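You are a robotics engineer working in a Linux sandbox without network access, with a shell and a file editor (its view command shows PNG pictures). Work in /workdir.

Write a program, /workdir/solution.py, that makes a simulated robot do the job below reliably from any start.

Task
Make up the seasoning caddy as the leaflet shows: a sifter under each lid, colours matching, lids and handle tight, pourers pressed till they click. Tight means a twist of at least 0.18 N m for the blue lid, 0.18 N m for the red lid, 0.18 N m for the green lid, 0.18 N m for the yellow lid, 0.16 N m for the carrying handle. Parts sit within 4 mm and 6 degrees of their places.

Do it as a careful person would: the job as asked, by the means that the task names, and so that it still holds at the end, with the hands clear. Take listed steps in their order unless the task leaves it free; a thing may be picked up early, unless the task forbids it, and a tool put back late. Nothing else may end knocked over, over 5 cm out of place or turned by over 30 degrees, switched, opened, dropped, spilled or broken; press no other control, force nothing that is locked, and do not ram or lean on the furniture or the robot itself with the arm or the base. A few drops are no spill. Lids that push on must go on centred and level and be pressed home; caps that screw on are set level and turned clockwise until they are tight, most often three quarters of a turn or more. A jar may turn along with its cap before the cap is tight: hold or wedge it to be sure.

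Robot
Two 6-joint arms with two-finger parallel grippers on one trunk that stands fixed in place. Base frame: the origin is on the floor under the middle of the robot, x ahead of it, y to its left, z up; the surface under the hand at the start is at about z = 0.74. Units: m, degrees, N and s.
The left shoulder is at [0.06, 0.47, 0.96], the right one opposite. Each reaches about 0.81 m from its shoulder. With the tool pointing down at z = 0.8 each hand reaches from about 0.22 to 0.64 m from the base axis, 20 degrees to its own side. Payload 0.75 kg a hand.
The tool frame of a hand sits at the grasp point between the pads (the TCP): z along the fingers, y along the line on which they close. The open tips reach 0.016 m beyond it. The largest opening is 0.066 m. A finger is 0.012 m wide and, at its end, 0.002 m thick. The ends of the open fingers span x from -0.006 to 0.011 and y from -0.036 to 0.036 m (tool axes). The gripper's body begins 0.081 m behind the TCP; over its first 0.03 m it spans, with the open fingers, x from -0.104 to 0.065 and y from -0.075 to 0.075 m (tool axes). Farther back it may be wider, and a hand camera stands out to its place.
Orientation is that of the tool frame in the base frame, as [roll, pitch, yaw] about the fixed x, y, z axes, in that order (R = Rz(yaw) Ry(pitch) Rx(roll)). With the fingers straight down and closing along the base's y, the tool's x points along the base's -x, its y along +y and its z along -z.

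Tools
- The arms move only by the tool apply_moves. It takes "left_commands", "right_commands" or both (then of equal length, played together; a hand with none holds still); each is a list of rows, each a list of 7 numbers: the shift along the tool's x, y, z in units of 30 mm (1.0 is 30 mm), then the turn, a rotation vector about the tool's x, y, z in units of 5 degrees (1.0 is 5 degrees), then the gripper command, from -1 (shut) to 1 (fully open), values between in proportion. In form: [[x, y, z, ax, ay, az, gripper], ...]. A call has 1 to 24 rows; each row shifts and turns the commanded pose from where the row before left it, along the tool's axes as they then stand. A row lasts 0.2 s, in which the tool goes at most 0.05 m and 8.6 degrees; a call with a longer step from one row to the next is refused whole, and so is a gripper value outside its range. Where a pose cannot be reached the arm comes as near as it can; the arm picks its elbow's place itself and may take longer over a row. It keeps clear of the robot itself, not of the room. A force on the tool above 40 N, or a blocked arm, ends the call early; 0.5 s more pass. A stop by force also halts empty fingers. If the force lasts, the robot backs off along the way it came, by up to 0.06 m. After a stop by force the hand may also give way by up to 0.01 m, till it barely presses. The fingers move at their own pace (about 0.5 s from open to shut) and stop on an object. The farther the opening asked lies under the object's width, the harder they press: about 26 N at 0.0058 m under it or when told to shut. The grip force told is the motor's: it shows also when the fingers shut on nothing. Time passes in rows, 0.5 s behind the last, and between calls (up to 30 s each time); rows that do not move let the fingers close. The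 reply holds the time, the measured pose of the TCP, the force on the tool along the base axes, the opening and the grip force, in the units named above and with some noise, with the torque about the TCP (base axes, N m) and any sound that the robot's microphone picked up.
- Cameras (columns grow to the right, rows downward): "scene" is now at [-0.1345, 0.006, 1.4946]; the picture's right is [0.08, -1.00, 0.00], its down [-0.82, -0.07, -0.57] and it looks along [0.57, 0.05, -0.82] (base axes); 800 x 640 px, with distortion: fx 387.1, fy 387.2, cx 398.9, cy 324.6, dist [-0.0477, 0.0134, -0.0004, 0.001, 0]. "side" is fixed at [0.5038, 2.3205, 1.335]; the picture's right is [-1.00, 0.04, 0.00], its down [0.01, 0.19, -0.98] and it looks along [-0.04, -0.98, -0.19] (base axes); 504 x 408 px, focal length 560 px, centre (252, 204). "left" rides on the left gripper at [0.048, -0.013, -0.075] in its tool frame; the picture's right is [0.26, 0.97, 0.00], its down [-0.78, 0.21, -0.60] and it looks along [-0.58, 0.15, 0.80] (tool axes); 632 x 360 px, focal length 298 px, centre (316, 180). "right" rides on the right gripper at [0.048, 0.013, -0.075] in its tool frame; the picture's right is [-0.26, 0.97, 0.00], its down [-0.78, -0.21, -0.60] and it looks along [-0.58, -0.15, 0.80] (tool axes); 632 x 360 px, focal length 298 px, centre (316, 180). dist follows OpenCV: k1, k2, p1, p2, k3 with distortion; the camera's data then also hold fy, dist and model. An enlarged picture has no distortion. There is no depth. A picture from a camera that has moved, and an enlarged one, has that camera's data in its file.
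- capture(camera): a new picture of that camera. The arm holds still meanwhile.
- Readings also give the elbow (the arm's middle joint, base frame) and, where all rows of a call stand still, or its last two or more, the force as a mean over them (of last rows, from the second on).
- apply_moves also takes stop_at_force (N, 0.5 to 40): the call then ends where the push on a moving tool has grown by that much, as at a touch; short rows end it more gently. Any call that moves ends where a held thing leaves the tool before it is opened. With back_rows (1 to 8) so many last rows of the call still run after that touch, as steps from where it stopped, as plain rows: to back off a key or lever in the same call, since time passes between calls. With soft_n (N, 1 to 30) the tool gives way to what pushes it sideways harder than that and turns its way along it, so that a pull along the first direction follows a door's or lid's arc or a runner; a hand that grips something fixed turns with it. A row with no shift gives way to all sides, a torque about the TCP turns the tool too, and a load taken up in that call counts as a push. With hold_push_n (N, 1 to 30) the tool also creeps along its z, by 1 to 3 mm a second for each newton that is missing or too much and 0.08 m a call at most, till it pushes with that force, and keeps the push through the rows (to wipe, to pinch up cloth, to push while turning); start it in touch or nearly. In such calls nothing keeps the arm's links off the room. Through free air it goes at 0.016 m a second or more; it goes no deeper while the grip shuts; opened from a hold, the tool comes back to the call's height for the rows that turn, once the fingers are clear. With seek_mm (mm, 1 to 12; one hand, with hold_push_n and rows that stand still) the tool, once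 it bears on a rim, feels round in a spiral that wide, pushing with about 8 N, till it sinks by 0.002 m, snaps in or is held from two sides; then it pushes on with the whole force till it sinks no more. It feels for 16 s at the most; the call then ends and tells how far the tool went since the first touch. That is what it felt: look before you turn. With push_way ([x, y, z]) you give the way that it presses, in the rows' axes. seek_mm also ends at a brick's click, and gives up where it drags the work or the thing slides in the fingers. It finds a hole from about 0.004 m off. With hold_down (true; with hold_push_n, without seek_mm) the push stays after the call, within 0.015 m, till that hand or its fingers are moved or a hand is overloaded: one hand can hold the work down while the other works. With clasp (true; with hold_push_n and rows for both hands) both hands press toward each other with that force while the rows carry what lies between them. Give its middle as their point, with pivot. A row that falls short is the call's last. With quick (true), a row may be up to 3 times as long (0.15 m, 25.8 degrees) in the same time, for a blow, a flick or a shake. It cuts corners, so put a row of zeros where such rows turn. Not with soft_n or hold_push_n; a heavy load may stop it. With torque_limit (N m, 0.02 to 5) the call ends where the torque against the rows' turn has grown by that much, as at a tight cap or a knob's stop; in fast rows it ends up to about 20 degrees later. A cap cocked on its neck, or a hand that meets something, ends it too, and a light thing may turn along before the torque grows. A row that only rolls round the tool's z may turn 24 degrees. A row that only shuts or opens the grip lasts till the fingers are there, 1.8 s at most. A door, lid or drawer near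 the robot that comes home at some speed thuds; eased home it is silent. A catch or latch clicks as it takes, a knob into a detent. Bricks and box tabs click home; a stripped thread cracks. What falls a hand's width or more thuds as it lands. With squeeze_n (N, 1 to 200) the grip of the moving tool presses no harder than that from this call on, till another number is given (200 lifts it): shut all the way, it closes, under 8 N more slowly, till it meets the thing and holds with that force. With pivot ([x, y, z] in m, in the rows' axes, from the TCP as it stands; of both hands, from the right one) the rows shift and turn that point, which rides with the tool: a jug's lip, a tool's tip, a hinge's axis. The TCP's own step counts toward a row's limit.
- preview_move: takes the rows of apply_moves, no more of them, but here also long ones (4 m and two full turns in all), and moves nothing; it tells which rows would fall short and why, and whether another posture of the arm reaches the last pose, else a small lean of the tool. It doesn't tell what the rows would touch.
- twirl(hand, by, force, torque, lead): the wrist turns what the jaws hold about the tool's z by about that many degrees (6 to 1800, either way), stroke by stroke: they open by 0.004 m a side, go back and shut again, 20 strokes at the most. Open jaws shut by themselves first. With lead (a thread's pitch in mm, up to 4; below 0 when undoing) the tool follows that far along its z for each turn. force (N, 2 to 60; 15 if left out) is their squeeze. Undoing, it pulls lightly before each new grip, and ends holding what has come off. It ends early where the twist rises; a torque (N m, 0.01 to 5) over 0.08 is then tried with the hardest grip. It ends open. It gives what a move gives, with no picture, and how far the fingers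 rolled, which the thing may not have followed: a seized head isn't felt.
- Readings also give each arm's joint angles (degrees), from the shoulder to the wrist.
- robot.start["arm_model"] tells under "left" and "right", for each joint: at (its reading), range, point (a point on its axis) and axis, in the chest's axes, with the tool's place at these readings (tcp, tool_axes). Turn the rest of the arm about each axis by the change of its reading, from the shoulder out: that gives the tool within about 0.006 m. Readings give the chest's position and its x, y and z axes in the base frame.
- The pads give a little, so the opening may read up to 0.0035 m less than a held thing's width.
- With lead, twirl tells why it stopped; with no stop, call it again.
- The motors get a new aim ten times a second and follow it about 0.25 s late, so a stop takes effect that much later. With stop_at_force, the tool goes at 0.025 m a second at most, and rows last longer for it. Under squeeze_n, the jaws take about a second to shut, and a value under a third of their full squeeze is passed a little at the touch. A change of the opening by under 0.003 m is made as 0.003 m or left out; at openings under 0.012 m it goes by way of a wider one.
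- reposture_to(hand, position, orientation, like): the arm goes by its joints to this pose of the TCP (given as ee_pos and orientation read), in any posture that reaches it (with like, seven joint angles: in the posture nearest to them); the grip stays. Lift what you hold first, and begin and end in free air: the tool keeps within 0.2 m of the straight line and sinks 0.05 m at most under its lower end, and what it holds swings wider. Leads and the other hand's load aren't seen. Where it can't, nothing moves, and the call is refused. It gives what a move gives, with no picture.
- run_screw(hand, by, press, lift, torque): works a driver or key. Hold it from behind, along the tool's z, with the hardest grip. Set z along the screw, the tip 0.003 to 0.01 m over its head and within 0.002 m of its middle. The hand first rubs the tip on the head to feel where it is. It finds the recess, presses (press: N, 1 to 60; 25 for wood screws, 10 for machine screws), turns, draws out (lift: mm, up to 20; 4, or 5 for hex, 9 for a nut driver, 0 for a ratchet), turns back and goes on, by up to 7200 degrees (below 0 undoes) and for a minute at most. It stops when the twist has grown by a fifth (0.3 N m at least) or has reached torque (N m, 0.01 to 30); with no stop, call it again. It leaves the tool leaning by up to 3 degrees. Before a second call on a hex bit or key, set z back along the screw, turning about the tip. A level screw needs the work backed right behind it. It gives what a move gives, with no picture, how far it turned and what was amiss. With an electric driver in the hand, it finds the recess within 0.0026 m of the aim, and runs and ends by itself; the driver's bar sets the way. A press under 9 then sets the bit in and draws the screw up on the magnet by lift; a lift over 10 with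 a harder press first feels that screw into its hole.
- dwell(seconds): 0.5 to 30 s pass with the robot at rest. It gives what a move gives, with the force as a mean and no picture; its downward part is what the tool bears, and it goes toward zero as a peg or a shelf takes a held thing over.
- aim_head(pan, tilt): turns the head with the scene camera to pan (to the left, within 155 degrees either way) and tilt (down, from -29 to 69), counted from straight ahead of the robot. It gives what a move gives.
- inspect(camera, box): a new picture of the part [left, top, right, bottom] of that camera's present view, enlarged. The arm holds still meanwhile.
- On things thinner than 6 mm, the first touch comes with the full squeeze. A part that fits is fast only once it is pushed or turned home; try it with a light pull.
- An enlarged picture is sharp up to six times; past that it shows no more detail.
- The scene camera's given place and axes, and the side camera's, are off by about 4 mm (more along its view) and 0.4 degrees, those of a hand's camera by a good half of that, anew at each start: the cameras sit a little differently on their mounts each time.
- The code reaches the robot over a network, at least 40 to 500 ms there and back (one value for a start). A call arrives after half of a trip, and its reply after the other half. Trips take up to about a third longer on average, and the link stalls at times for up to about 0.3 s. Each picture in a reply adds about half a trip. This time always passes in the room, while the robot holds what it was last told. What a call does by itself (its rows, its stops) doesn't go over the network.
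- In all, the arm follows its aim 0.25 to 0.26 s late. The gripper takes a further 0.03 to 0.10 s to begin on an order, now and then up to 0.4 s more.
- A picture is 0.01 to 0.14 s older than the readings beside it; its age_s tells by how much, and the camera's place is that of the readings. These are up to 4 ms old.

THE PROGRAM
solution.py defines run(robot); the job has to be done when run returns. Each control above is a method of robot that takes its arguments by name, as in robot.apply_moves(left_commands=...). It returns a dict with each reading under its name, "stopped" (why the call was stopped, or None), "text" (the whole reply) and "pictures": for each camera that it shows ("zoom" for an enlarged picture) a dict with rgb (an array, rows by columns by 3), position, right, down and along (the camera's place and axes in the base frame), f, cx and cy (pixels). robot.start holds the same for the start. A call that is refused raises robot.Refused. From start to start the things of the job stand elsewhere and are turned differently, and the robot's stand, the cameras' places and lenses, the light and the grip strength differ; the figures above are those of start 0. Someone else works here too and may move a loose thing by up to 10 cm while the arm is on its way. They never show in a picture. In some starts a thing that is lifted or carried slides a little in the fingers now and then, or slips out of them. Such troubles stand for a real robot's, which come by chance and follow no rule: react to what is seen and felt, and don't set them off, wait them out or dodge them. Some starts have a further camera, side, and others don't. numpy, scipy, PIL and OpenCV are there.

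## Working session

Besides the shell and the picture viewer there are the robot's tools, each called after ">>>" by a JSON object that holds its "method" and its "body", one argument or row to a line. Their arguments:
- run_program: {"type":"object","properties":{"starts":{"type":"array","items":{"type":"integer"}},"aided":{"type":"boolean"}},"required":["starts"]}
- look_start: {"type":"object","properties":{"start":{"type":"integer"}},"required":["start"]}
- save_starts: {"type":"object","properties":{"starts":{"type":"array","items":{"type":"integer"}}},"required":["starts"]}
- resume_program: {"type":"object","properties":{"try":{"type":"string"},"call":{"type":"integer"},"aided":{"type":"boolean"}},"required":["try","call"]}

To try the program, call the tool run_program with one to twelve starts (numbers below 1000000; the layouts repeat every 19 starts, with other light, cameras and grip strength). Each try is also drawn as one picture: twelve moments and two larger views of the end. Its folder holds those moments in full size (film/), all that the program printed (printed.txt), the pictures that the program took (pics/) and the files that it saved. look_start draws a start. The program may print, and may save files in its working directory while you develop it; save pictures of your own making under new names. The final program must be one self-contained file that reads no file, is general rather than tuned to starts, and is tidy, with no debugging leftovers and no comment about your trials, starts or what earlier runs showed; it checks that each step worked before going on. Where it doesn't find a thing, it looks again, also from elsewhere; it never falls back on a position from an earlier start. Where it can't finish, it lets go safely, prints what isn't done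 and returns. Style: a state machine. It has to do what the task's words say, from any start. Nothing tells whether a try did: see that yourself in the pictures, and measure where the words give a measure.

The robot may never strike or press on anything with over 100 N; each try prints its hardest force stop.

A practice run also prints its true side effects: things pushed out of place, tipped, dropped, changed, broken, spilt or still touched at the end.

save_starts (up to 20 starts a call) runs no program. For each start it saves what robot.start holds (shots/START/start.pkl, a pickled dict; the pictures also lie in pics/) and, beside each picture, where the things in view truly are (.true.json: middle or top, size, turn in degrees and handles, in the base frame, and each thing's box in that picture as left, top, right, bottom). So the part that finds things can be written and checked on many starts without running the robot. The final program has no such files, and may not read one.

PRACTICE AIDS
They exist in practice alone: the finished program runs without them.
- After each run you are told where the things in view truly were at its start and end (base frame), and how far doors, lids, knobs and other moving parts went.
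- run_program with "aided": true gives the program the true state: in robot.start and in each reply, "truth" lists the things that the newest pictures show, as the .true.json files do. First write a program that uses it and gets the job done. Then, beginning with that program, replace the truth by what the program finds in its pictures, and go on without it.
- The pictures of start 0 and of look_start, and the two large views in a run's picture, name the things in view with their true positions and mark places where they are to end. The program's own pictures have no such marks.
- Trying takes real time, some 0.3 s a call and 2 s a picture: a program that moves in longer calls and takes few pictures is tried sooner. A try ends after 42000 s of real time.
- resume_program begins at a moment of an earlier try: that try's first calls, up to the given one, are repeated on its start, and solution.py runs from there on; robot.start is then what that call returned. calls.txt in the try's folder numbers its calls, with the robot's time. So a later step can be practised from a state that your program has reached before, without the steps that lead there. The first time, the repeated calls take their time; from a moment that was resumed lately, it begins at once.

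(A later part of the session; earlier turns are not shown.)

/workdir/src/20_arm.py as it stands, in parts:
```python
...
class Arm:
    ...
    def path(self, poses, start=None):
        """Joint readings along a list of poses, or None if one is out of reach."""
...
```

```bash
cd /workdir && cat src/50_hand* src/55_world*
```

```text
# ---------------------------------------------------------------- hands

def box(xs, ys, zs, step=0.012):
    """Points that fill the faces of a box."""
    axes = [np.linspace(a, b, int(np.ceil((b - a) / step)) + 1) for a, b in (xs, ys, zs)]
    points = np.array(list(itertools.product(*axes)))
    return points[np.any((points == points.min(0)) | (points == points.max(0)), 1)]


TIP = 0.016
FINGER_X = 0.0025
# A finger's sections from its tip up: height over the tip, half its width, and where its two faces lie.
FINGER = np.array([[0.0, 0.0052, 0.0, 0.002], [0.052, 0.0215, 0.0045, 0.019], [0.063, 0.031, 0.0055, 0.023],
                   [0.095, 0.024, 0.008, 0.023]])
BODY = np.vstack([box((-0.024, 0.024), (-0.076, 0.076), (-0.104, -0.077)),
                  box((-0.035, 0.03), (-0.032, 0.032), (-0.23, -0.104)),
                  box((-0.037, 0.027), (-0.024, 0.024), (-0.014, 0.014)) @ rot_y(-27 * DEG) + [-0.072, 0, -0.126],
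                  box((0.024, 0.066), (-0.026, 0.026), (-0.097, -0.071))])
# How far the parts that sit less firmly in the fingers are apt to slide along and across their axes, and to turn.
SLIDES = {"pourer": (0.004, 0.003, 4 * DEG), "handle": (0.004, 0.003, 4 * DEG), "lid": (0.004, 0.0012, 10 * DEG)}


def finger_points(opening, side):
    """Points on the edges and faces of one finger, in the tool frame."""
    heights = np.r_[np.arange(0, 0.03, 0.003), np.arange(0.03, FINGER[-1, 0], 0.008)]
    half, *faces = (np.interp(heights, FINGER[:, 0], FINGER[:, k]) for k in (1, 2, 3))
    return np.vstack([np.stack([FINGER_X + x * half, side * (opening / 2 + face), TIP - heights], 1)
                      for x in (-1, 0, 1) for face in faces])


@functools.cache
def fingers(opening):
    return np.vstack([finger_points(opening, 1), finger_points(opening, -1)])


class Hand(Arm):
    """An arm with its camera."""

    def __init__(self, robot, name):
        super().__init__(robot, name)
        self.gain = None
        self.sightings = []
        self.held = self.grasp = None
        self.mishaps = []
        self.picture_offset = self.pose_in(robot.start["pictures"][name])[0] - chain(self.q)[0]
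        self.rest = self.solve(np.array([0.22, -0.66 * self.side, 1.05]), hand_axes(-50 * DEG * self.side))

    def body(self, q):
        """Points on the gripper's body and under the forearm, at these joint readings."""
        p, R = self.pose(q)
        joints = self.shoulder + chain(q)[2]
        return np.vstack([p + BODY @ R.T, np.linspace(joints[2], p - TOOL * R[:, 2], 20) - 0.05 * UP])

    def points(self, q, opening):
        """Points on the whole hand and on what it holds."""
        p, R = self.pose(q)
        load = self.held.rings(0.012).reshape(-1, 3) if self.held else np.zeros((0, 3))
        return np.vstack([self.body(q), p + np.vstack([fingers(opening), load]) @ R.T])

    # -- camera

    def pose_in(self, picture):
        """The tool's pose from the shoulder, as the motors told it when the picture was taken."""
        view = View(picture)
        R = view.R @ self.lens_axes.T
        return view.p - R @ self.lens - self.shoulder, R

    def look(self):
        picture = self.robot.capture(camera=self.name)["pictures"][self.name]
        p, R = self.pose_in(picture)
        q = inverse(p - self.picture_offset, R, self.q)
        self.q = self.q if q is None else q
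        if self.gain is None:
            self.gain = ROOM_GREY / np.percentile(picture["rgb"].reshape(-1, 3), 60, axis=0)
        view = View(picture, self.camera(), self.gain)
        self.hide_fingers(view)
        return view

    def hide_fingers(self, view):
        p, R = self.pose()
        for side in (1, -1):
            points = finger_points(self.width + 0.002, side)
            view.hide(p + points[points[:, 2] > -0.03] @ R.T, 2)
            view.hide(p + points[(points[:, 2] < -0.02) & (points[:, 2] > -0.06)] @ R.T, 2)

    def hide_in(self, view):
        p, R = self.pose()
        self.hide_fingers(view)
        view.hide(p + BODY[BODY[:, 2] > -0.15] @ R.T, 4)

    def frames(self, q, point):
        """Whether a point lies well inside the camera's picture at these joint readings."""
        place, axes = self.camera(q)
        ray = (point - place) @ axes
        return bool(np.all(np.abs(ray[:2]) < ray[2] * np.array([0.8, 0.45])))

    def sighting_poses(self, caddy, count):
        """Joint readings from which the camera sees the caddy, as unlike one another as can be."""
        random = np.random.default_rng(0)
        corners = caddy.place(np.array([[x, y, 0] for x in (-0.11, 0.11) for y in (-0.05, 0.05)]))
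        lens, axes = self.mount()
        body = BODY[::7]
        toward = bearing(caddy.p - self.shoulder)
        options = []
        for _ in range(6000):
            way, tilt, roll = random.uniform([-1.5, -10 * DEG, -1.6], [1.5, 35 * DEG, 1.6])
            R = hand_axes(toward + way, tilt) @ rot_z(roll)
            sight = unit((R @ axes) @ [*random.uniform([-0.35, -0.25], [0.35, 0.1]), 1])
            p = caddy.p - random.uniform(0.24, 0.42) * sight - R @ lens
            points = p + body @ R.T
            if p[2] < 0.92 or p[2] > 1.08 or p[0] < 0.25 or points[:, 0].max() > caddy.p[0] + 0.08:
                continue
            q = self.solve(p, R, margin=8 * DEG)
            if q is not None and abs(q[3]) < 60 * DEG:
                def rays(c):
                    place, turn = self.camera(q, c)
                    return (unit(corners - place) @ turn).ravel()
                c = self.calibration
                options.append((q, np.stack([rays(c + step) - rays(c) for step in np.diag(CALIBRATION_SPREAD)], 1)))
                if len(options) == 120:
                    break
        info, chosen = 1e-6 * np.eye(len(CALIBRATION_SPREAD)), []
        for _ in range(min(count, len(options))):
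            q, J = options.pop(int(np.argmax([np.linalg.slogdet(info + J.T @ J)[1] for _, J in options])))
            info += J.T @ J
            chosen.append(q)
        tour = [self.q]
        while chosen:
            tour.append(chosen.pop(int(np.argmin([np.abs(q - tour[-1]).max() for q in chosen]))))
        return tour[1:]

    def sight(self, caddy):
        """Adds a view of the caddy, whose place is known, to the calibration. False if it is not made out."""
        view = self.look()
        for _ in range(1 if self.sightings else 2):
            seen = search_caddy(view, caddy.p, 0.08, caddy.yaw + np.arange(-12, 13, 2) * DEG)
            if not self.sightings:
                self.gain = BAMBOO / seen.colour(view)
                view.rgb = view.raw * np.float32(self.gain)
        view = view.moved(np.r_[0, 0, caddy.yaw - seen.yaw, caddy.p - seen.p], seen.p)
        view, edges, share = register(view, caddy)
        if share < 0.75 or len(edges[0]) < 120:
            return False
        self.sightings.append((self.q, view, edges))
        self.refit()
        return True

    def calibrate(self, caddy):
        """Looks at the caddy, whose place is known, from several poses, and goes back to rest."""
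        self.sightings = []
        for q in self.sighting_poses(caddy, 8):
            self.swing(q)
            self.sight(caddy)
        self.swing(self.rest)
        if len(self.sightings) < 6 or self.refit() > 0.6:
            raise Trouble(f"the {self.name} hand's views of the caddy do not agree")
        self.gain = BAMBOO / np.median([caddy.colour(view) for _, view, _ in self.sightings], 0)
        self.sightings = []

    def refit(self):
        """Fits the calibration to all sightings. Returns the scatter that is left, in pixels."""
        def residual(c):
            data = []
            for q, view, edges in self.sightings:
                view.p, view.R = self.camera(q, c)
                data.append(misfit(view, *edges))
            return np.concatenate(data), 3 * c / CALIBRATION_SPREAD
        self.calibration = gauss_newton(residual, self.calibration, 3)
        return residual(self.calibration)[0].std()

    # -- moves

    def run(self, qs, **options):
        """Follows these joint readings to their end."""
        if qs is None:
            raise Trouble(f"the {self.name} hand cannot reach")
        stopped = qs and self.follow(qs, **options)
        if stopped:
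            raise Trouble(f"the {self.name} hand was stopped: {stopped}")

    def move(self, p, R=None, step=0.03, **options):
        qs = self.line(p, R, step)
        self.run(qs and [self.sparing_waist(q, self.working_point(self.pose(q))) for q in qs], **options)

    def settle(self, p, R):
        """Moves to a pose near by, and again while the joints come to rest too far from it."""
        for slack in (1.0, 1.2, 1.5, 2.0, 2.0):
            self.move(p, R, step=0.012)
            off = self.working_point(self.pose()) - self.working_point((p, R))
            if norm(off[:2]) < 0.0008 * slack and abs(off[2]) < 0.0015 * slack:
                break

    def working_point(self, pose):
        return self.carried(pose).p if self.held else pose[0]

    def parked(self):
        return np.abs(self.q - self.rest).max() < 5 * DEG

    def rise(self, height):
        """Goes straight up by this height, or as much of it as the arm reaches."""
        for share in (1.0, 0.75, 0.5, 0.25):
            qs = self.line(self.pose()[0] + share * height * UP)
            if qs:
                return self.run(qs)

    def ease(self):
        """Stops pushing and twisting, where it stands."""
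        self.follow([self.q], free=False)

    def close_on(self, width, **options):
        """Shuts the fingers, and checks that they have met something of this width."""
        self.grip(0.0, **options)
        if not width - 0.0045 < self.width < width + 0.002:
            raise Trouble(f"the {self.name} fingers stopped at {1000 * self.width:.1f} mm, not {1000 * width:.1f}")

    def release(self, opening):
        self.held = None
        self.grip(opening)

    def twist(self):
        """The clockwise torque that the wrist's roll puts on an upright axis, the joint's friction included."""
        axis = self.pose()[1][:, 2]
        return self.torque @ axis / axis[2]

    def stroke(self, run, cap, push, limit):
        """Goes back to the first of a run of stances, grips a cap, turns it through them and lets go.

        With a limit, it turns by some 20 degrees at a time, till the twist has twice been over that.
        Returns how often it was.
        """
        grasp = run[0].grasp
        qs = self.path([(grasp_point(cap, grasp, stance.R), stance.R) for stance in run], run[0].q)
        self.run(qs and qs[:np.argmin(norm(qs - self.q))][::-1])
        self.settle(*self.pose(qs[0]))
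        self.close_on(width_at(cap, grasp.height))
        over = 0
        for rows in np.array_split(qs[1:], max(1, round(swept(run) / (20 * DEG))) if limit else 1):
            self.run(list(rows), force=-push * UP, free=False)
            over += bool(limit and self.twist() > limit)
            if over == 2:
                break
        self.ease()
        self.release(run[0].opening)
        return over

    def withdraw(self):
        """Stops pushing, lets go of all but a part that it carries, and rises."""
        self.ease()
        if not self.held and self.opening < self.width + 0.002:
            self.grip(min(self.width + 0.012, OPEN))
        self.rise(0.05 if self.held else 0.08)

    # -- what it holds

    def take(self, part, grasp):
        """Closes the fingers on a part; they draw it to the middle between them."""
        self.close_on(width_at(part, grasp.height))
        held = part.into(*self.pose())
        self.held = held.posed(held.at(grasp.height) * [1, 0, 1], held.axis * [1, 0, 1], grasp.height)
        self.grasp = grasp

    def carried(self, pose=None):
        """The held part, where it is with the tool at this pose."""
        return self.held.out_of(*(pose or self.pose()))

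    def has_load(self):
        return self.width > width_at(self.held, self.grasp.height) - 0.008

    def check_load(self):
        if not self.has_load():
            raise Trouble(f"the {self.held} has left the {self.name} hand")

    def see_load(self, view):
        """Finds out from a view how the held part now lies in the fingers. False if it has slid or turned in them."""
        self.check_load()
        (p, R), last, height = self.pose(), self.carried(), self.grasp.height
        across = np.cross(last.axis, R[:, 1])
        spread = SLIDES.get(last.kind, (0.004, 0.0012, 2 * DEG))
        lean = R * [DEG, min(spread[2] - DEG, 3 * DEG), DEG]

        def toll(shifts, turn):
            """How much plainer the part must show for such a slide to be believed."""
            off = np.hypot(np.hypot(shifts @ last.axis / spread[0], shifts @ across / spread[1]), turn / spread[2])
            return 0.02 * off + 0.08 * np.clip(off - 0.4, 0, 0.6)

        def fitted(start):
            return fit_part(view, start, R * [0.0015, 0.0007, 0.0015], lean, (0.002, 0.001, 0.001))

        shifts = level_grid((-0.018, -0.009), (0.0091, 0.0091), 0, 0.0015).reshape(-1, 3) @ [last.axis, across, 0 * UP]
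        turns = np.arange(-30, 31, 3) * DEG
        poses = [last.turned(rot(turn * R[:, 1]), height) for turn in turns]
        scores = np.array([pose.contrast(view, shifts, 0.0012, 2) - toll(shifts, turn)
                           for pose, turn in zip(poses, turns)])
        starts = [last]
        for _ in range(4):
            k, j = np.unravel_index(scores.argmax(), scores.shape)
            starts.append(poses[k].shifted(shifts[j]))
            scores[np.ix_(np.abs(turns - turns[k]) < 4 * DEG, norm(shifts - shifts[j]) < 0.003)] = -1
        part = max(map(fitted, starts), key=lambda fit: fit.clarity(view) - toll(fit.at(height) - last.at(height),
                                                                                 angle_between(fit.axis, last.axis)))
        if part.kind == "handle":
            # Its long shaft may also sway toward one of the fingers.
            sways = {sway: part.turned(rot(sway * across), height) for sway in np.arange(-8, 8.1, 0.5) * DEG}
            part = fitted(sways[max(sways, key=lambda sway: sways[sway].plainness(view) - 0.3 * abs(sway))])
        if part.clarity(view) < FAINT:
            raise Trouble(f"the {self.held} is not made out in the {self.name} hand")
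        self.held = part.into(p, R)
        return norm(part.at(height) - last.at(height)) < 0.004 and angle_between(part.axis, last.axis) < 4 * DEG

    def placing(self, foot, near, axis=UP):
        """The tool pose nearest to the axes `near` that puts the held part's foot there, along this axis."""
        R = between(near @ self.held.axis, axis) @ near
        return foot - R @ self.held.p, R


# ---------------------------------------------------------------- the table as last seen

SPICES = ("blue", "red", "green", "yellow")
SAUCES = ("black", "orange")
# Each part with its site on the caddy, in the leaflet's order.
ASSEMBLY = ([(Part("jar", c), c) for c in SPICES] + [(Part("sifter", "white"), c) for c in SPICES]
            + [(Part("lid", c), c) for c in SPICES] + [(Part("cruet", c), c) for c in SAUCES]
            + [(Part("pourer", c), c) for c in SAUCES]
            + [(Part("holder", "steel"), "steel"), (Part("handle", "wood"), "stud")])
# The height of a part's foot over the wells' floors where it enters its seat, rests in it, and is home.
Seat = namedtuple("Seat", "entry rest home")
SEATS = {
    "jar": Seat(WELL_DEPTH, 0.0, 0.0),
    "cruet": Seat(WELL_DEPTH, 0.0, 0.0),
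    "holder": Seat(WELL_DEPTH, 0.0, 0.0),
    "sifter": Seat(0.070, 0.064, 0.064),
    "lid": Seat(0.074, 0.060, 0.0536),
    "pourer": Seat(0.104, 0.0965, 0.0956),
    "handle": Seat(0.030, 0.020, 0.015),
}
SLEEVE = (0.097, 0.069)
# The plate that the arms stand on.
PLATE_FRONT, PLATE_TOP = 0.19, 0.836


def step_name(part, site):
    return f"sifter on the {site} jar" if part.kind == "sifter" else str(part)


class World:
    """What stands on the table: the boards, the loose parts, and the parts on the caddy."""

    def __init__(self, caddy):
        self.caddy = caddy
        self.leaflet = self.edge = None
        self.trays = {}
        self.loose, self.doubtful = [], []
        self.fitted = {}

    @property
    def missing(self):
        """The parts whose place is not known."""
        wanted, found = (Counter((part.kind, part.colour) for part in parts)
                         for parts in ([part for part, _ in ASSEMBLY], self.parts()))
        return [Part(*key) for key in (wanted - found).elements()]

    def fit(self, part, site):
        self.fitted[part.kind, site] = part.into(self.caddy.p, self.caddy.R)

    def on_caddy(self, kind, site):
        return self.fitted[kind, site].out_of(self.caddy.p, self.caddy.R)

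    def stack(self, site):
        """The parts at a site, from the lowest up."""
        return [self.on_caddy(kind, at) for kind, at in self.fitted if at == site]

    def align(self, site, point):
        """Notes that the parts at a site stand on the upright line through a point."""
        for part in self.stack(site):
            self.fit(part.posed(at_height(point, part.p[2])), site)

    def seat(self, part, site, height):
        """A part upright over its seat, with its foot at this height over the wells' floors."""
        point, under = self.caddy.site(site, height), [other for other in self.stack(site) if other.kind != part.kind]
        return part.posed(at_height(under[0].p, point[2]) if under else point)

    def sleeve(self):
        return Part("sleeve", "steel", at_height(self.trays["right"].at(*SLEEVE), TRAY_FLOOR))

    def parts(self):
        return self.loose + [self.on_caddy(*key) for key in self.fitted]

    def before(self, part, eye):
        """The parts beside this one that lie nearer to an eye."""
        beside = [other for other in self.parts() if norm((other.middle - part.middle)[:2]) > 0.015]
        return [other for other in beside if norm(other.middle - eye) < norm(part.middle - eye)]

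    def floor(self, points):
        """The points of the table, a tray or the caddy's top that lie straight under these."""
        points = np.array(points, float)
        points[..., 2] = TABLE
        for board, z in [*((tray, TRAY_FLOOR) for tray in self.trays.values()), (self.caddy, TOP)]:
            points[board.outside(points) < 0, 2] = z
        return points

    def floor_round(self, point, reach):
        return self.floor(level_grid(point[:2] - reach, point[:2] + reach, TABLE, 0.003).reshape(-1, 3))


def disc(size):
    y, x = np.ogrid[-size:size + 1, -size:size + 1]
    return np.uint8(x * x + y * y <= size * size + 1)


class Relief:
    """The heights of all that stands on the table, on a grid; and the stances found among them so far."""

    CELL, LOW = 0.002, np.array([0.0, -0.9])
    GRID = level_grid(LOW, (1.0, 0.9), TABLE, CELL)

    def __init__(self, world, without=(), caddy=True):
        heights = np.where(self.GRID[..., 0] < PLATE_FRONT, PLATE_TOP, TABLE).astype(np.float32)
        self.trays = list(world.trays.values())
        for tray in self.trays:
            outside = tray.outside(self.GRID)
            heights[outside < 0] = Tray.LEVEL
            heights[outside < -RIM - 0.001] = TRAY_FLOOR
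        behind, aside = np.moveaxis(world.leaflet.local(self.GRID)[..., :2], -1, 0)
        slope = np.minimum((behind + 0.006) / LEAFLET_SLOPE[0], Leaflet.LENGTH) * LEAFLET_SLOPE[2]
        heights = np.maximum(heights, np.float32(TABLE + slope * (np.abs(aside) < Leaflet.WIDTH / 2 + 0.005)))
        parts = [world.sleeve()] + [part for part in world.loose if part not in without]
        if caddy:
            heights[world.caddy.outside(self.GRID) < 0] = TOP
            parts += [world.on_caddy(*key) for key in world.fitted if key not in without]
            parts.append(Part("stud", "steel", world.caddy.site("stud", WELL_DEPTH)))
        slices = [np.vstack(pair) for part in parts for pair in itertools.pairwise(part.rings(0.006, 24))]
        layer = np.zeros_like(heights)
        for points in sorted(slices, key=lambda points: points[:, 2].max()):
            hull = cv2.convexHull(np.int32(np.rint((points[:, 1::-1] - self.LOW[::-1]) / self.CELL)))
            cv2.fillConvexPoly(layer, hull, points[:, 2].max())
        self.grown = {0: np.maximum(heights, layer)}
        self.stances = {}

    def pare(self, point, depth):
        """Pares the things round a point by this depth, so that fingers may be planned to nudge them aside."""
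        pared = cv2.erode(self.grown[0], disc(round(depth / self.CELL)))
        self.grown = {0: np.where(norm((self.GRID - point)[..., :2]) < 0.07, pared, self.grown[0])}
        self.stances = {}

    def cells(self, points):
        index = np.rint((points[..., :2] - self.LOW) / self.CELL).astype(int)
        return tuple(np.clip(index[..., k], 0, self.GRID.shape[k] - 1) for k in (0, 1))

    def under(self, points, margin):
        """The height of the tallest thing within a margin of each point, seen from above."""
        size = round(margin / self.CELL)
        if size not in self.grown:
            self.grown[size] = cv2.dilate(self.grown[0], disc(size))
        return self.grown[size][self.cells(points)]

    def clears(self, points, margin, above=0.001):
        return bool(np.all(points[..., 2] > self.under(points, margin) + above))

    def past_rim(self, point, points):
        """How far the low ones among these points reach past the middle of a tray's rim, seen from a point."""
        low = points[points[:, 2] < Tray.LEVEL + 0.002]
        return max(np.max((tray.outside(low) + RIM / 2) * -np.sign(tray.outside(point)), initial=-1.0)
                   for tray in self.trays)

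    def bare_room(self, height):
        """For each cell, how far off the nearest thing higher than this is; below zero inside one."""
        bare = np.uint8(self.grown[0] <= height)
        outside, inside = (cv2.distanceTransform(cells, cv2.DIST_L2, 5) for cells in (bare, 1 - bare))
        return self.CELL * (outside - inside)
```

>>> {"method": "run_program", "body": {
  "starts": [76,77,78,79,80,81]
}}

```text
start 76: the program ran to its end; ended at 2397 s after 1188 calls; force stops 0; side effects: none; picture: runs/063_start76/film.png
truly, at the start (base frame, m): bamboo caddy middle [0.448, -0.01, 0.761], turned -170.0 degrees; salt jar middle [0.466, 0.286, 0.779], turned 54.0 degrees; sifter middle [0.468, -0.296, 0.749], turned -125.0 degrees; chilli jar middle [0.309, 0.276, 0.775], turned -66.0 degrees; sifter middle [0.37, -0.37, 0.749], turned 69.0 degrees; pepper jar middle [0.398, 0.29, 0.779], turned -90.0 degrees; sifter middle [0.372, -0.442, 0.749], turned 88.0 degrees; cumin jar middle [0.488, 0.375, 0.779], turned -90.0 degrees; sifter middle [0.328, -0.295, 0.745], turned 90.0 degrees; soy cruet middle [0.555, 0.277, 0.796], turned 126.0 degrees; vinegar cruet middle [0.561, 0.371, 0.796], turned -94.0 degrees; toothpick holder middle [0.555, 0.214, 0.774], turned -81.0 degrees; blue lid middle [0.592, -0.358, 0.755], turned -87.0 degrees; red lid middle [0.573, -0.435, 0.755], turned -90.0 degrees; green lid middle [0.488, -0.435, 0.755], turned -90.0 degrees; yellow lid middle [0.515, -0.372, 0.755], turned 86.0 degrees
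truly, at the end (base frame, m): bamboo caddy middle [0.399, 0.06, 0.761], turned -9.0 degrees; salt jar middle [0.287, 0.041, 0.787], turned 146.0 degrees; sifter middle [0.288, 0.041, 0.821], turned 30.0 degrees; chilli jar middle [0.359, 0.029, 0.787], turned 54.0 degrees; sifter middle [0.359, 0.029, 0.821], turned 29.0 degrees; pepper jar middle [0.429, 0.016, 0.787], turned -41.0 degrees; sifter middle [0.501, 0.005, 0.821], turned -18.0 degrees; cumin jar middle [0.501, 0.005, 0.787], turned -17.0 degrees; sifter middle [0.429, 0.016, 0.821], turned -130.0 degrees; soy cruet middle [0.299, 0.115, 0.804], turned 84.0 degrees; vinegar cruet middle [0.513, 0.079, 0.804], turned -121.0 degrees; toothpick holder middle [0.456, 0.091, 0.782], turned -48.0 degrees; blue lid middle [0.287, 0.041, 0.818], turned 93.0 degrees; red lid middle [0.359, 0.029, 0.818], turned 70.0 degrees; green lid middle [0.429, 0.016, 0.818], turned -5.0 degrees; yellow lid middle [0.501, 0.005, 0.818], turned -131.0 degrees
blue jar: done
red jar: done
green jar: done
yellow jar: done
sifter on the blue jar: done
sifter on the red jar: done
sifter on the green jar: done
sifter on the yellow jar: done
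blue lid: done
red lid: done
green lid: done
yellow lid: done
black cruet: done
orange cruet: the orange cruet has left the left hand
orange cruet: done
black pourer: done
orange pourer: done
holder: done
handle: done
The caddy is made up.

start 77: the program ran to its end; ended at 2300 s after 1068 calls; force stops 0; side effects: none; picture: runs/063_start77/film.png
truly, at the start (base frame, m): bamboo caddy middle [0.452, 0.16, 0.761], turned -177.0 degrees; salt jar middle [0.488, 0.305, 0.779], turned -90.0 degrees; sifter middle [0.398, -0.151, 0.749], turned -90.0 degrees; chilli jar middle [0.384, 0.466, 0.779], turned -155.0 degrees; sifter middle [0.398, -0.217, 0.749], turned -90.0 degrees; pepper jar middle [0.376, 0.38, 0.779], turned -91.0 degrees; sifter middle [0.388, -0.328, 0.749], turned 85.0 degrees; cumin jar middle [0.488, 0.475, 0.779], turned -90.0 degrees; sifter middle [0.325, -0.182, 0.745], turned -35.0 degrees; soy cruet middle [0.549, 0.37, 0.796], turned -12.0 degrees; vinegar cruet middle [0.578, 0.475, 0.796], turned -90.0 degrees; toothpick holder middle [0.561, 0.287, 0.774], turned 19.0 degrees; blue lid middle [0.488, -0.165, 0.755], turned -90.0 degrees; red lid middle [0.589, -0.337, 0.755], turned 4.0 degrees; green lid middle [0.495, -0.276, 0.755], turned 76.0 degrees; yellow lid middle [0.564, -0.25, 0.755], turned 93.0 degrees
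truly, at the end (base frame, m): bamboo caddy middle [0.393, 0.08, 0.761], turned -8.0 degrees; salt jar middle [0.282, 0.058, 0.787], turned -35.0 degrees; sifter middle [0.424, 0.036, 0.821], turned -24.0 degrees; chilli jar middle [0.353, 0.048, 0.787], turned -140.0 degrees; sifter middle [0.282, 0.058, 0.821], turned 35.0 degrees; pepper jar middle [0.424, 0.036, 0.787], turned -73.0 degrees; sifter middle [0.354, 0.048, 0.821], turned -141.0 degrees; cumin jar middle [0.496, 0.028, 0.787], turned -1.0 degrees; sifter middle [0.496, 0.029, 0.821], turned 133.0 degrees; soy cruet middle [0.292, 0.133, 0.804], turned -52.0 degrees; vinegar cruet middle [0.504, 0.104, 0.804], turned -130.0 degrees; toothpick holder middle [0.449, 0.112, 0.782], turned -2.0 degrees; blue lid middle [0.282, 0.058, 0.818], turned 47.0 degrees; red lid middle [0.353, 0.048, 0.818], turned 109.0 degrees; green lid middle [0.424, 0.036, 0.818], turned 174.0 degrees; yellow lid middle [0.496, 0.028, 0.818], turned -148.0 degrees
blue jar: done
red jar: done
green jar: done
yellow jar: done
sifter on the blue jar: done
sifter on the red jar: done
sifter on the green jar: done
sifter on the yellow jar: done
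blue lid: done
red lid: done
green lid: done
yellow lid: done
black cruet: done
orange cruet: done
black pourer: done
orange pourer: done
holder: done
handle: done
The caddy is made up.

start 78: the program ran to its end; ended at 1947 s after 1081 calls; force stops 0; side effects: none; picture: runs/063_start78/film.png
truly, at the start (base frame, m): bamboo caddy middle [0.433, 0.011, 0.761], turned -126.0 degrees; salt jar middle [0.493, 0.253, 0.779], turned 91.0 degrees; sifter middle [0.4, -0.226, 0.749], turned -88.0 degrees; chilli jar middle [0.388, 0.427, 0.779], turned 3.0 degrees; sifter middle [0.423, -0.285, 0.749], turned 62.0 degrees; pepper jar middle [0.379, 0.357, 0.779], turned -59.0 degrees; sifter middle [0.416, -0.348, 0.749], turned -107.0 degrees; cumin jar middle [0.493, 0.371, 0.779], turned -79.0 degrees; sifter middle [0.406, -0.424, 0.749], turned -88.0 degrees; soy cruet middle [0.576, 0.325, 0.796], turned -91.0 degrees; vinegar cruet middle [0.577, 0.41, 0.796], turned -91.0 degrees; toothpick holder middle [0.597, 0.269, 0.774], turned 163.0 degrees; blue lid middle [0.49, -0.237, 0.755], turned -88.0 degrees; red lid middle [0.6, -0.304, 0.755], turned 50.0 degrees; green lid middle [0.495, -0.407, 0.755], turned -88.0 degrees; yellow lid middle [0.522, -0.338, 0.755], turned 15.0 degrees
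truly, at the end (base frame, m): bamboo caddy middle [0.397, 0.08, 0.761], turned -12.0 degrees; salt jar middle [0.282, 0.065, 0.787], turned 139.0 degrees; chilli jar middle [0.353, 0.051, 0.787], turned 28.0 degrees; pepper jar middle [0.425, 0.036, 0.787], turned -41.0 degrees; cumin jar middle [0.496, 0.021, 0.787], turned 64.0 degrees; soy cruet middle [0.3, 0.139, 0.804], turned -151.0 degrees; vinegar cruet middle [0.511, 0.094, 0.804], turned -121.0 degrees; toothpick holder middle [0.453, 0.11, 0.782], turned 143.0 degrees; blue lid middle [0.282, 0.065, 0.818], turned 21.0 degrees; red lid middle [0.353, 0.051, 0.818], turned 157.0 degrees; green lid middle [0.425, 0.036, 0.818], turned 40.0 degrees; yellow lid middle [0.496, 0.021, 0.818], turned -101.0 degrees; black pourer middle [0.3, 0.139, 0.867], turned -172.0 degrees; orange pourer middle [0.511, 0.094, 0.867], turned 59.0 degrees; carrying handle middle [0.391, 0.112, 0.841], turned -74.0 degrees
blue jar: done
red jar: done
green jar: done
yellow jar: done
sifter on the blue jar: done
sifter on the red jar: done
sifter on the green jar: done
sifter on the yellow jar: done
blue lid: done
red lid: done
green lid: done
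yellow lid: done
black cruet: done
orange cruet: done
black pourer: done
orange pourer: done
holder: done
handle: done
The caddy is made up.

start 79: the program ran to its end; ended at 2136 s after 1111 calls; force stops 0; side effects: none; picture: runs/063_start79/film.png
truly, at the start (base frame, m): bamboo caddy middle [0.44, 0.164, 0.761], turned 173.0 degrees; salt jar middle [0.325, 0.402, 0.775], turned 58.0 degrees; sifter middle [0.436, -0.046, 0.749], turned 28.0 degrees; chilli jar middle [0.411, 0.59, 0.779], turned 147.0 degrees; sifter middle [0.398, -0.117, 0.749], turned -90.0 degrees; pepper jar middle [0.393, 0.479, 0.779], turned -57.0 degrees; sifter middle [0.325, -0.148, 0.745], turned -94.0 degrees; cumin jar middle [0.488, 0.575, 0.779], turned -90.0 degrees; sifter middle [0.418, -0.204, 0.749], turned 171.0 degrees; soy cruet middle [0.666, 0.596, 0.792], turned 162.0 degrees; vinegar cruet middle [0.578, 0.575, 0.796], turned -90.0 degrees; toothpick holder middle [0.602, 0.38, 0.774], turned -118.0 degrees; blue lid middle [0.518, -0.069, 0.755], turned -36.0 degrees; red lid middle [0.598, -0.181, 0.755], turned -126.0 degrees; green lid middle [0.488, -0.235, 0.755], turned -90.0 degrees; yellow lid middle [0.488, -0.15, 0.755], turned -90.0 degrees
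truly, at the end (base frame, m): bamboo caddy middle [0.39, 0.103, 0.761], turned -6.0 degrees; salt jar middle [0.28, 0.077, 0.787], turned 60.0 degrees; sifter middle [0.351, 0.07, 0.821], turned 131.0 degrees; chilli jar middle [0.351, 0.07, 0.787], turned -179.0 degrees; sifter middle [0.28, 0.077, 0.821], turned 34.0 degrees; pepper jar middle [0.422, 0.06, 0.787], turned -29.0 degrees; cumin jar middle [0.494, 0.055, 0.787], turned 10.0 degrees; sifter middle [0.423, 0.06, 0.821], turned 89.0 degrees; soy cruet middle [0.286, 0.153, 0.804], turned 72.0 degrees; vinegar cruet middle [0.5, 0.131, 0.804], turned -139.0 degrees; toothpick holder middle [0.444, 0.136, 0.782], turned -148.0 degrees; blue lid middle [0.28, 0.077, 0.818], turned 55.0 degrees; red lid middle [0.351, 0.07, 0.818], turned 34.0 degrees; green lid middle [0.422, 0.06, 0.818], turned 19.0 degrees; yellow lid middle [0.494, 0.055, 0.818], turned 73.0 degrees; black pourer middle [0.286, 0.153, 0.867], turned 35.0 degrees
blue jar: done
red jar: done
green jar: done
yellow jar: done
sifter on the blue jar: done
sifter on the red jar: done
sifter on the green jar: done
sifter on the yellow jar: done
blue lid: done
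red lid: done
green lid: done
yellow lid: done
black cruet: done
orange cruet: done
black pourer: done
orange pourer: done
holder: done
handle: done
The caddy is made up.

start 80: the program ran to its end; ended at 1903 s after 1067 calls; force stops 0; side effects: none; picture: runs/063_start80/film.png
truly, at the start (base frame, m): bamboo caddy middle [0.447, 0.159, 0.761], turned -161.0 degrees; salt jar middle [0.47, 0.352, 0.779], turned -64.0 degrees; sifter middle [0.398, -0.101, 0.749], turned -90.0 degrees; chilli jar middle [0.398, 0.525, 0.779], turned -90.0 degrees; sifter middle [0.398, -0.167, 0.749], turned -90.0 degrees; pepper jar middle [0.413, 0.453, 0.779], turned -60.0 degrees; sifter middle [0.327, -0.303, 0.745], turned -53.0 degrees; cumin jar middle [0.324, 0.474, 0.775], turned -115.0 degrees; sifter middle [0.398, -0.299, 0.749], turned -90.0 degrees; soy cruet middle [0.562, 0.449, 0.796], turned 101.0 degrees; vinegar cruet middle [0.666, 0.524, 0.792], turned 48.0 degrees; toothpick holder middle [0.553, 0.372, 0.774], turned -30.0 degrees; blue lid middle [0.488, -0.115, 0.755], turned -90.0 degrees; red lid middle [0.595, -0.196, 0.755], turned 49.0 degrees; green lid middle [0.488, -0.285, 0.755], turned -90.0 degrees; yellow lid middle [0.468, -0.212, 0.755], turned 28.0 degrees
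truly, at the end (base frame, m): bamboo caddy middle [0.389, 0.075, 0.761], turned -6.0 degrees; salt jar middle [0.278, 0.05, 0.787], turned -80.0 degrees; sifter middle [0.349, 0.042, 0.821], turned -1.0 degrees; chilli jar middle [0.349, 0.043, 0.787], turned -87.0 degrees; sifter middle [0.278, 0.05, 0.821], turned 93.0 degrees; pepper jar middle [0.42, 0.032, 0.787], turned -37.0 degrees; cumin jar middle [0.493, 0.026, 0.787], turned -15.0 degrees; sifter middle [0.42, 0.032, 0.821], turned -26.0 degrees; soy cruet middle [0.286, 0.124, 0.804], turned 50.0 degrees; vinegar cruet middle [0.5, 0.1, 0.804], turned 8.0 degrees; toothpick holder middle [0.442, 0.108, 0.782], turned -60.0 degrees; blue lid middle [0.278, 0.05, 0.818], turned -17.0 degrees; red lid middle [0.349, 0.043, 0.818], turned 170.0 degrees; green lid middle [0.42, 0.032, 0.818], turned -9.0 degrees; yellow lid middle [0.493, 0.026, 0.818], turned -156.0 degrees; black pourer middle [0.286, 0.124, 0.867], turned -12.0 degrees
blue jar: the left camera does not see it where it was
blue jar: done
red jar: done
green jar: done
yellow jar: done
sifter on the blue jar: done
sifter on the red jar: done
sifter on the green jar: done
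sifter on the yellow jar: done
blue lid: done
red lid: done
green lid: done
yellow lid: done
black cruet: done
orange cruet: done
black pourer: done
orange pourer: done
holder: done
handle: done
The caddy is made up.

start 81: the program ran to its end; ended at 1874 s after 1055 calls; force stops 0; side effects: none; picture: runs/063_start81/film.png
truly, at the start (base frame, m): bamboo caddy middle [0.468, 0.01, 0.761], turned -83.0 degrees; salt jar middle [0.405, 0.255, 0.779], turned 111.0 degrees; sifter middle [0.335, -0.212, 0.749], turned -88.0 degrees; chilli jar middle [0.39, 0.347, 0.779], turned -64.0 degrees; sifter middle [0.499, -0.295, 0.749], turned 127.0 degrees; pepper jar middle [0.271, 0.346, 0.775], turned -176.0 degrees; sifter middle [0.314, -0.34, 0.749], turned -178.0 degrees; cumin jar middle [0.333, 0.441, 0.779], turned -159.0 degrees; sifter middle [0.356, -0.411, 0.749], turned 169.0 degrees; soy cruet middle [0.521, 0.404, 0.796], turned 108.0 degrees; vinegar cruet middle [0.616, 0.459, 0.792], turned 40.0 degrees; toothpick holder middle [0.539, 0.284, 0.774], turned -110.0 degrees; blue lid middle [0.399, -0.237, 0.755], turned -29.0 degrees; red lid middle [0.517, -0.39, 0.755], turned -88.0 degrees; green lid middle [0.423, -0.398, 0.755], turned 129.0 degrees; yellow lid middle [0.429, -0.308, 0.755], turned -88.0 degrees
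truly, at the end (base frame, m): bamboo caddy middle [0.384, 0.077, 0.761], turned -10.0 degrees; salt jar middle [0.271, 0.06, 0.787], turned 136.0 degrees; sifter middle [0.343, 0.047, 0.821], turned -14.0 degrees; chilli jar middle [0.343, 0.047, 0.787], turned -32.0 degrees; sifter middle [0.272, 0.059, 0.821], turned -99.0 degrees; pepper jar middle [0.414, 0.032, 0.787], turned -56.0 degrees; sifter middle [0.485, 0.02, 0.821], turned -123.0 degrees; cumin jar middle [0.485, 0.021, 0.787], turned -55.0 degrees; sifter middle [0.414, 0.032, 0.821], turned -109.0 degrees; soy cruet middle [0.284, 0.133, 0.804], turned 58.0 degrees; vinegar cruet middle [0.496, 0.094, 0.804], turned 1.0 degrees; toothpick holder middle [0.441, 0.106, 0.782], turned -130.0 degrees; blue lid middle [0.271, 0.06, 0.818], turned 84.0 degrees; red lid middle [0.343, 0.047, 0.818], turned -21.0 degrees; green lid middle [0.414, 0.032, 0.818], turned -135.0 degrees; yellow lid middle [0.485, 0.021, 0.818], turned 84.0 degrees
blue jar: done
red jar: done
green jar: done
yellow jar: done
sifter on the blue jar: done
sifter on the red jar: done
sifter on the green jar: done
sifter on the yellow jar: done
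blue lid: done
red lid: done
green lid: done
yellow lid: done
black cruet: done
orange cruet: done
black pourer: done
orange pourer: done
holder: done
handle: done
The caddy is made up.
```

View /workdir/runs/063_start76/film.png

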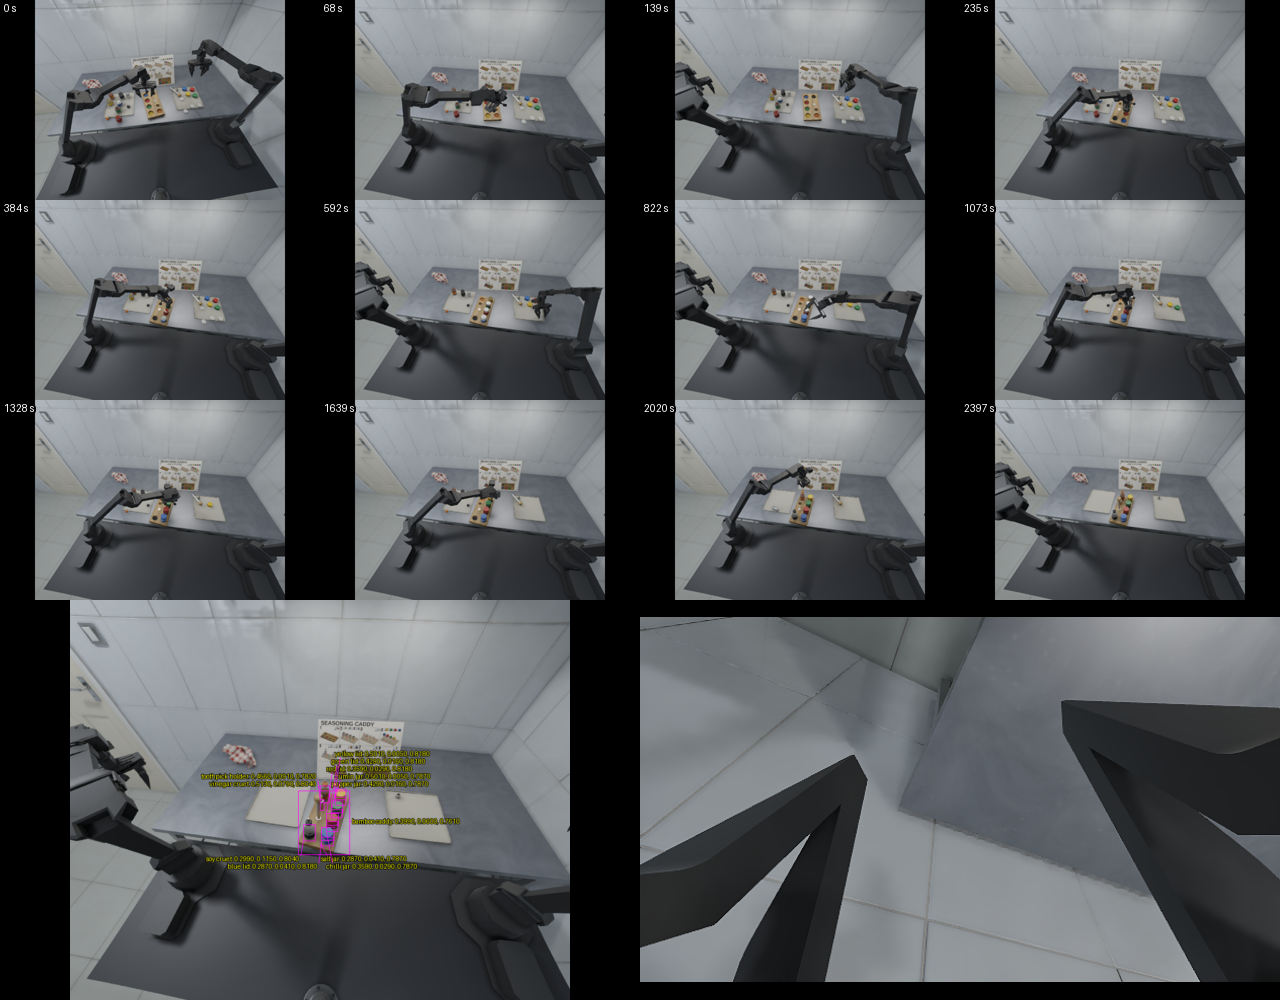

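```bash
cd /workdir && ls runs/063_start76 runs/063_start76/film && ls runs/063_start76/pics | tail -8 && cat vs.py
```

```text
runs/063_start76:
calls.txt
film
film.png
pics
printed.txt
solution.py

runs/063_start76/film:
00_0s.png
01_68s.png
02_139s.png
03_235s.png
04_384s.png
05_592s.png
06_822s.png
07_1073s.png
08_1328s.png
09_1639s.png
10_2020s.png
11_2397s.png
983_left.json
983_left.png
987_left.json
987_left.png
991_left.json
991_left.png
994_left.json
994_left.png
import sys,glob
from PIL import Image
# vs.py run_start calls... -> tmp/a.png
fs=[]
for a in sys.argv[1:]:
    if '_' in a: run=a; continue
    fs+=sorted(glob.glob(f'runs/{run}/v_{int(a):04d}_*.jpg'))[:1] or sorted(glob.glob(f'runs/{run}/pics/{int(a):03d}_*.png'))[:1]
ims=[Image.open(f).convert('RGB').resize((632,360)) for f in fs]
c=3; r=-(-len(ims)//c); S=Image.new('RGB',(632*c,360*r))
for k,i in enumerate(ims): S.paste(i,(632*(k%c),360*(k//c)))
S.save('tmp/a.png'); print(len(ims))
```

```bash
cd /workdir && cat > lastpics.py <<'E'
import sys,glob,os
from PIL import Image
# lastpics.py RUN -> tmp/a.png : the last hand picture of each start
runs=sorted(glob.glob(f'runs/{sys.argv[1]}_*'))
ims=[]
for r in runs:
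    fs=sorted([f for f in glob.glob(r+'/pics/*.png') if 'left' in f or 'right' in f],key=lambda f:int(os.path.basename(f).split('_')[0]))
    print(r,fs[-1]); ims.append(Image.open(fs[-1]).convert('RGB').resize((632,360)))
c=3; r=-(-len(ims)//c); S=Image.new('RGB',(632*c,360*r))
for k,i in enumerate(ims): S.paste(i,(632*(k%c),360*(k//c)))
S.save('tmp/a.png')
E
python3 lastpics.py 063
```

```text
runs/063_start76 runs/063_start76/pics/1250_left.png
runs/063_start77 runs/063_start77/pics/1126_left.png
runs/063_start78 runs/063_start78/pics/1139_left.png
runs/063_start79 runs/063_start79/pics/1170_left.png
runs/063_start80 runs/063_start80/pics/1127_left.png
runs/063_start81 runs/063_start81/pics/1114_left.png
```

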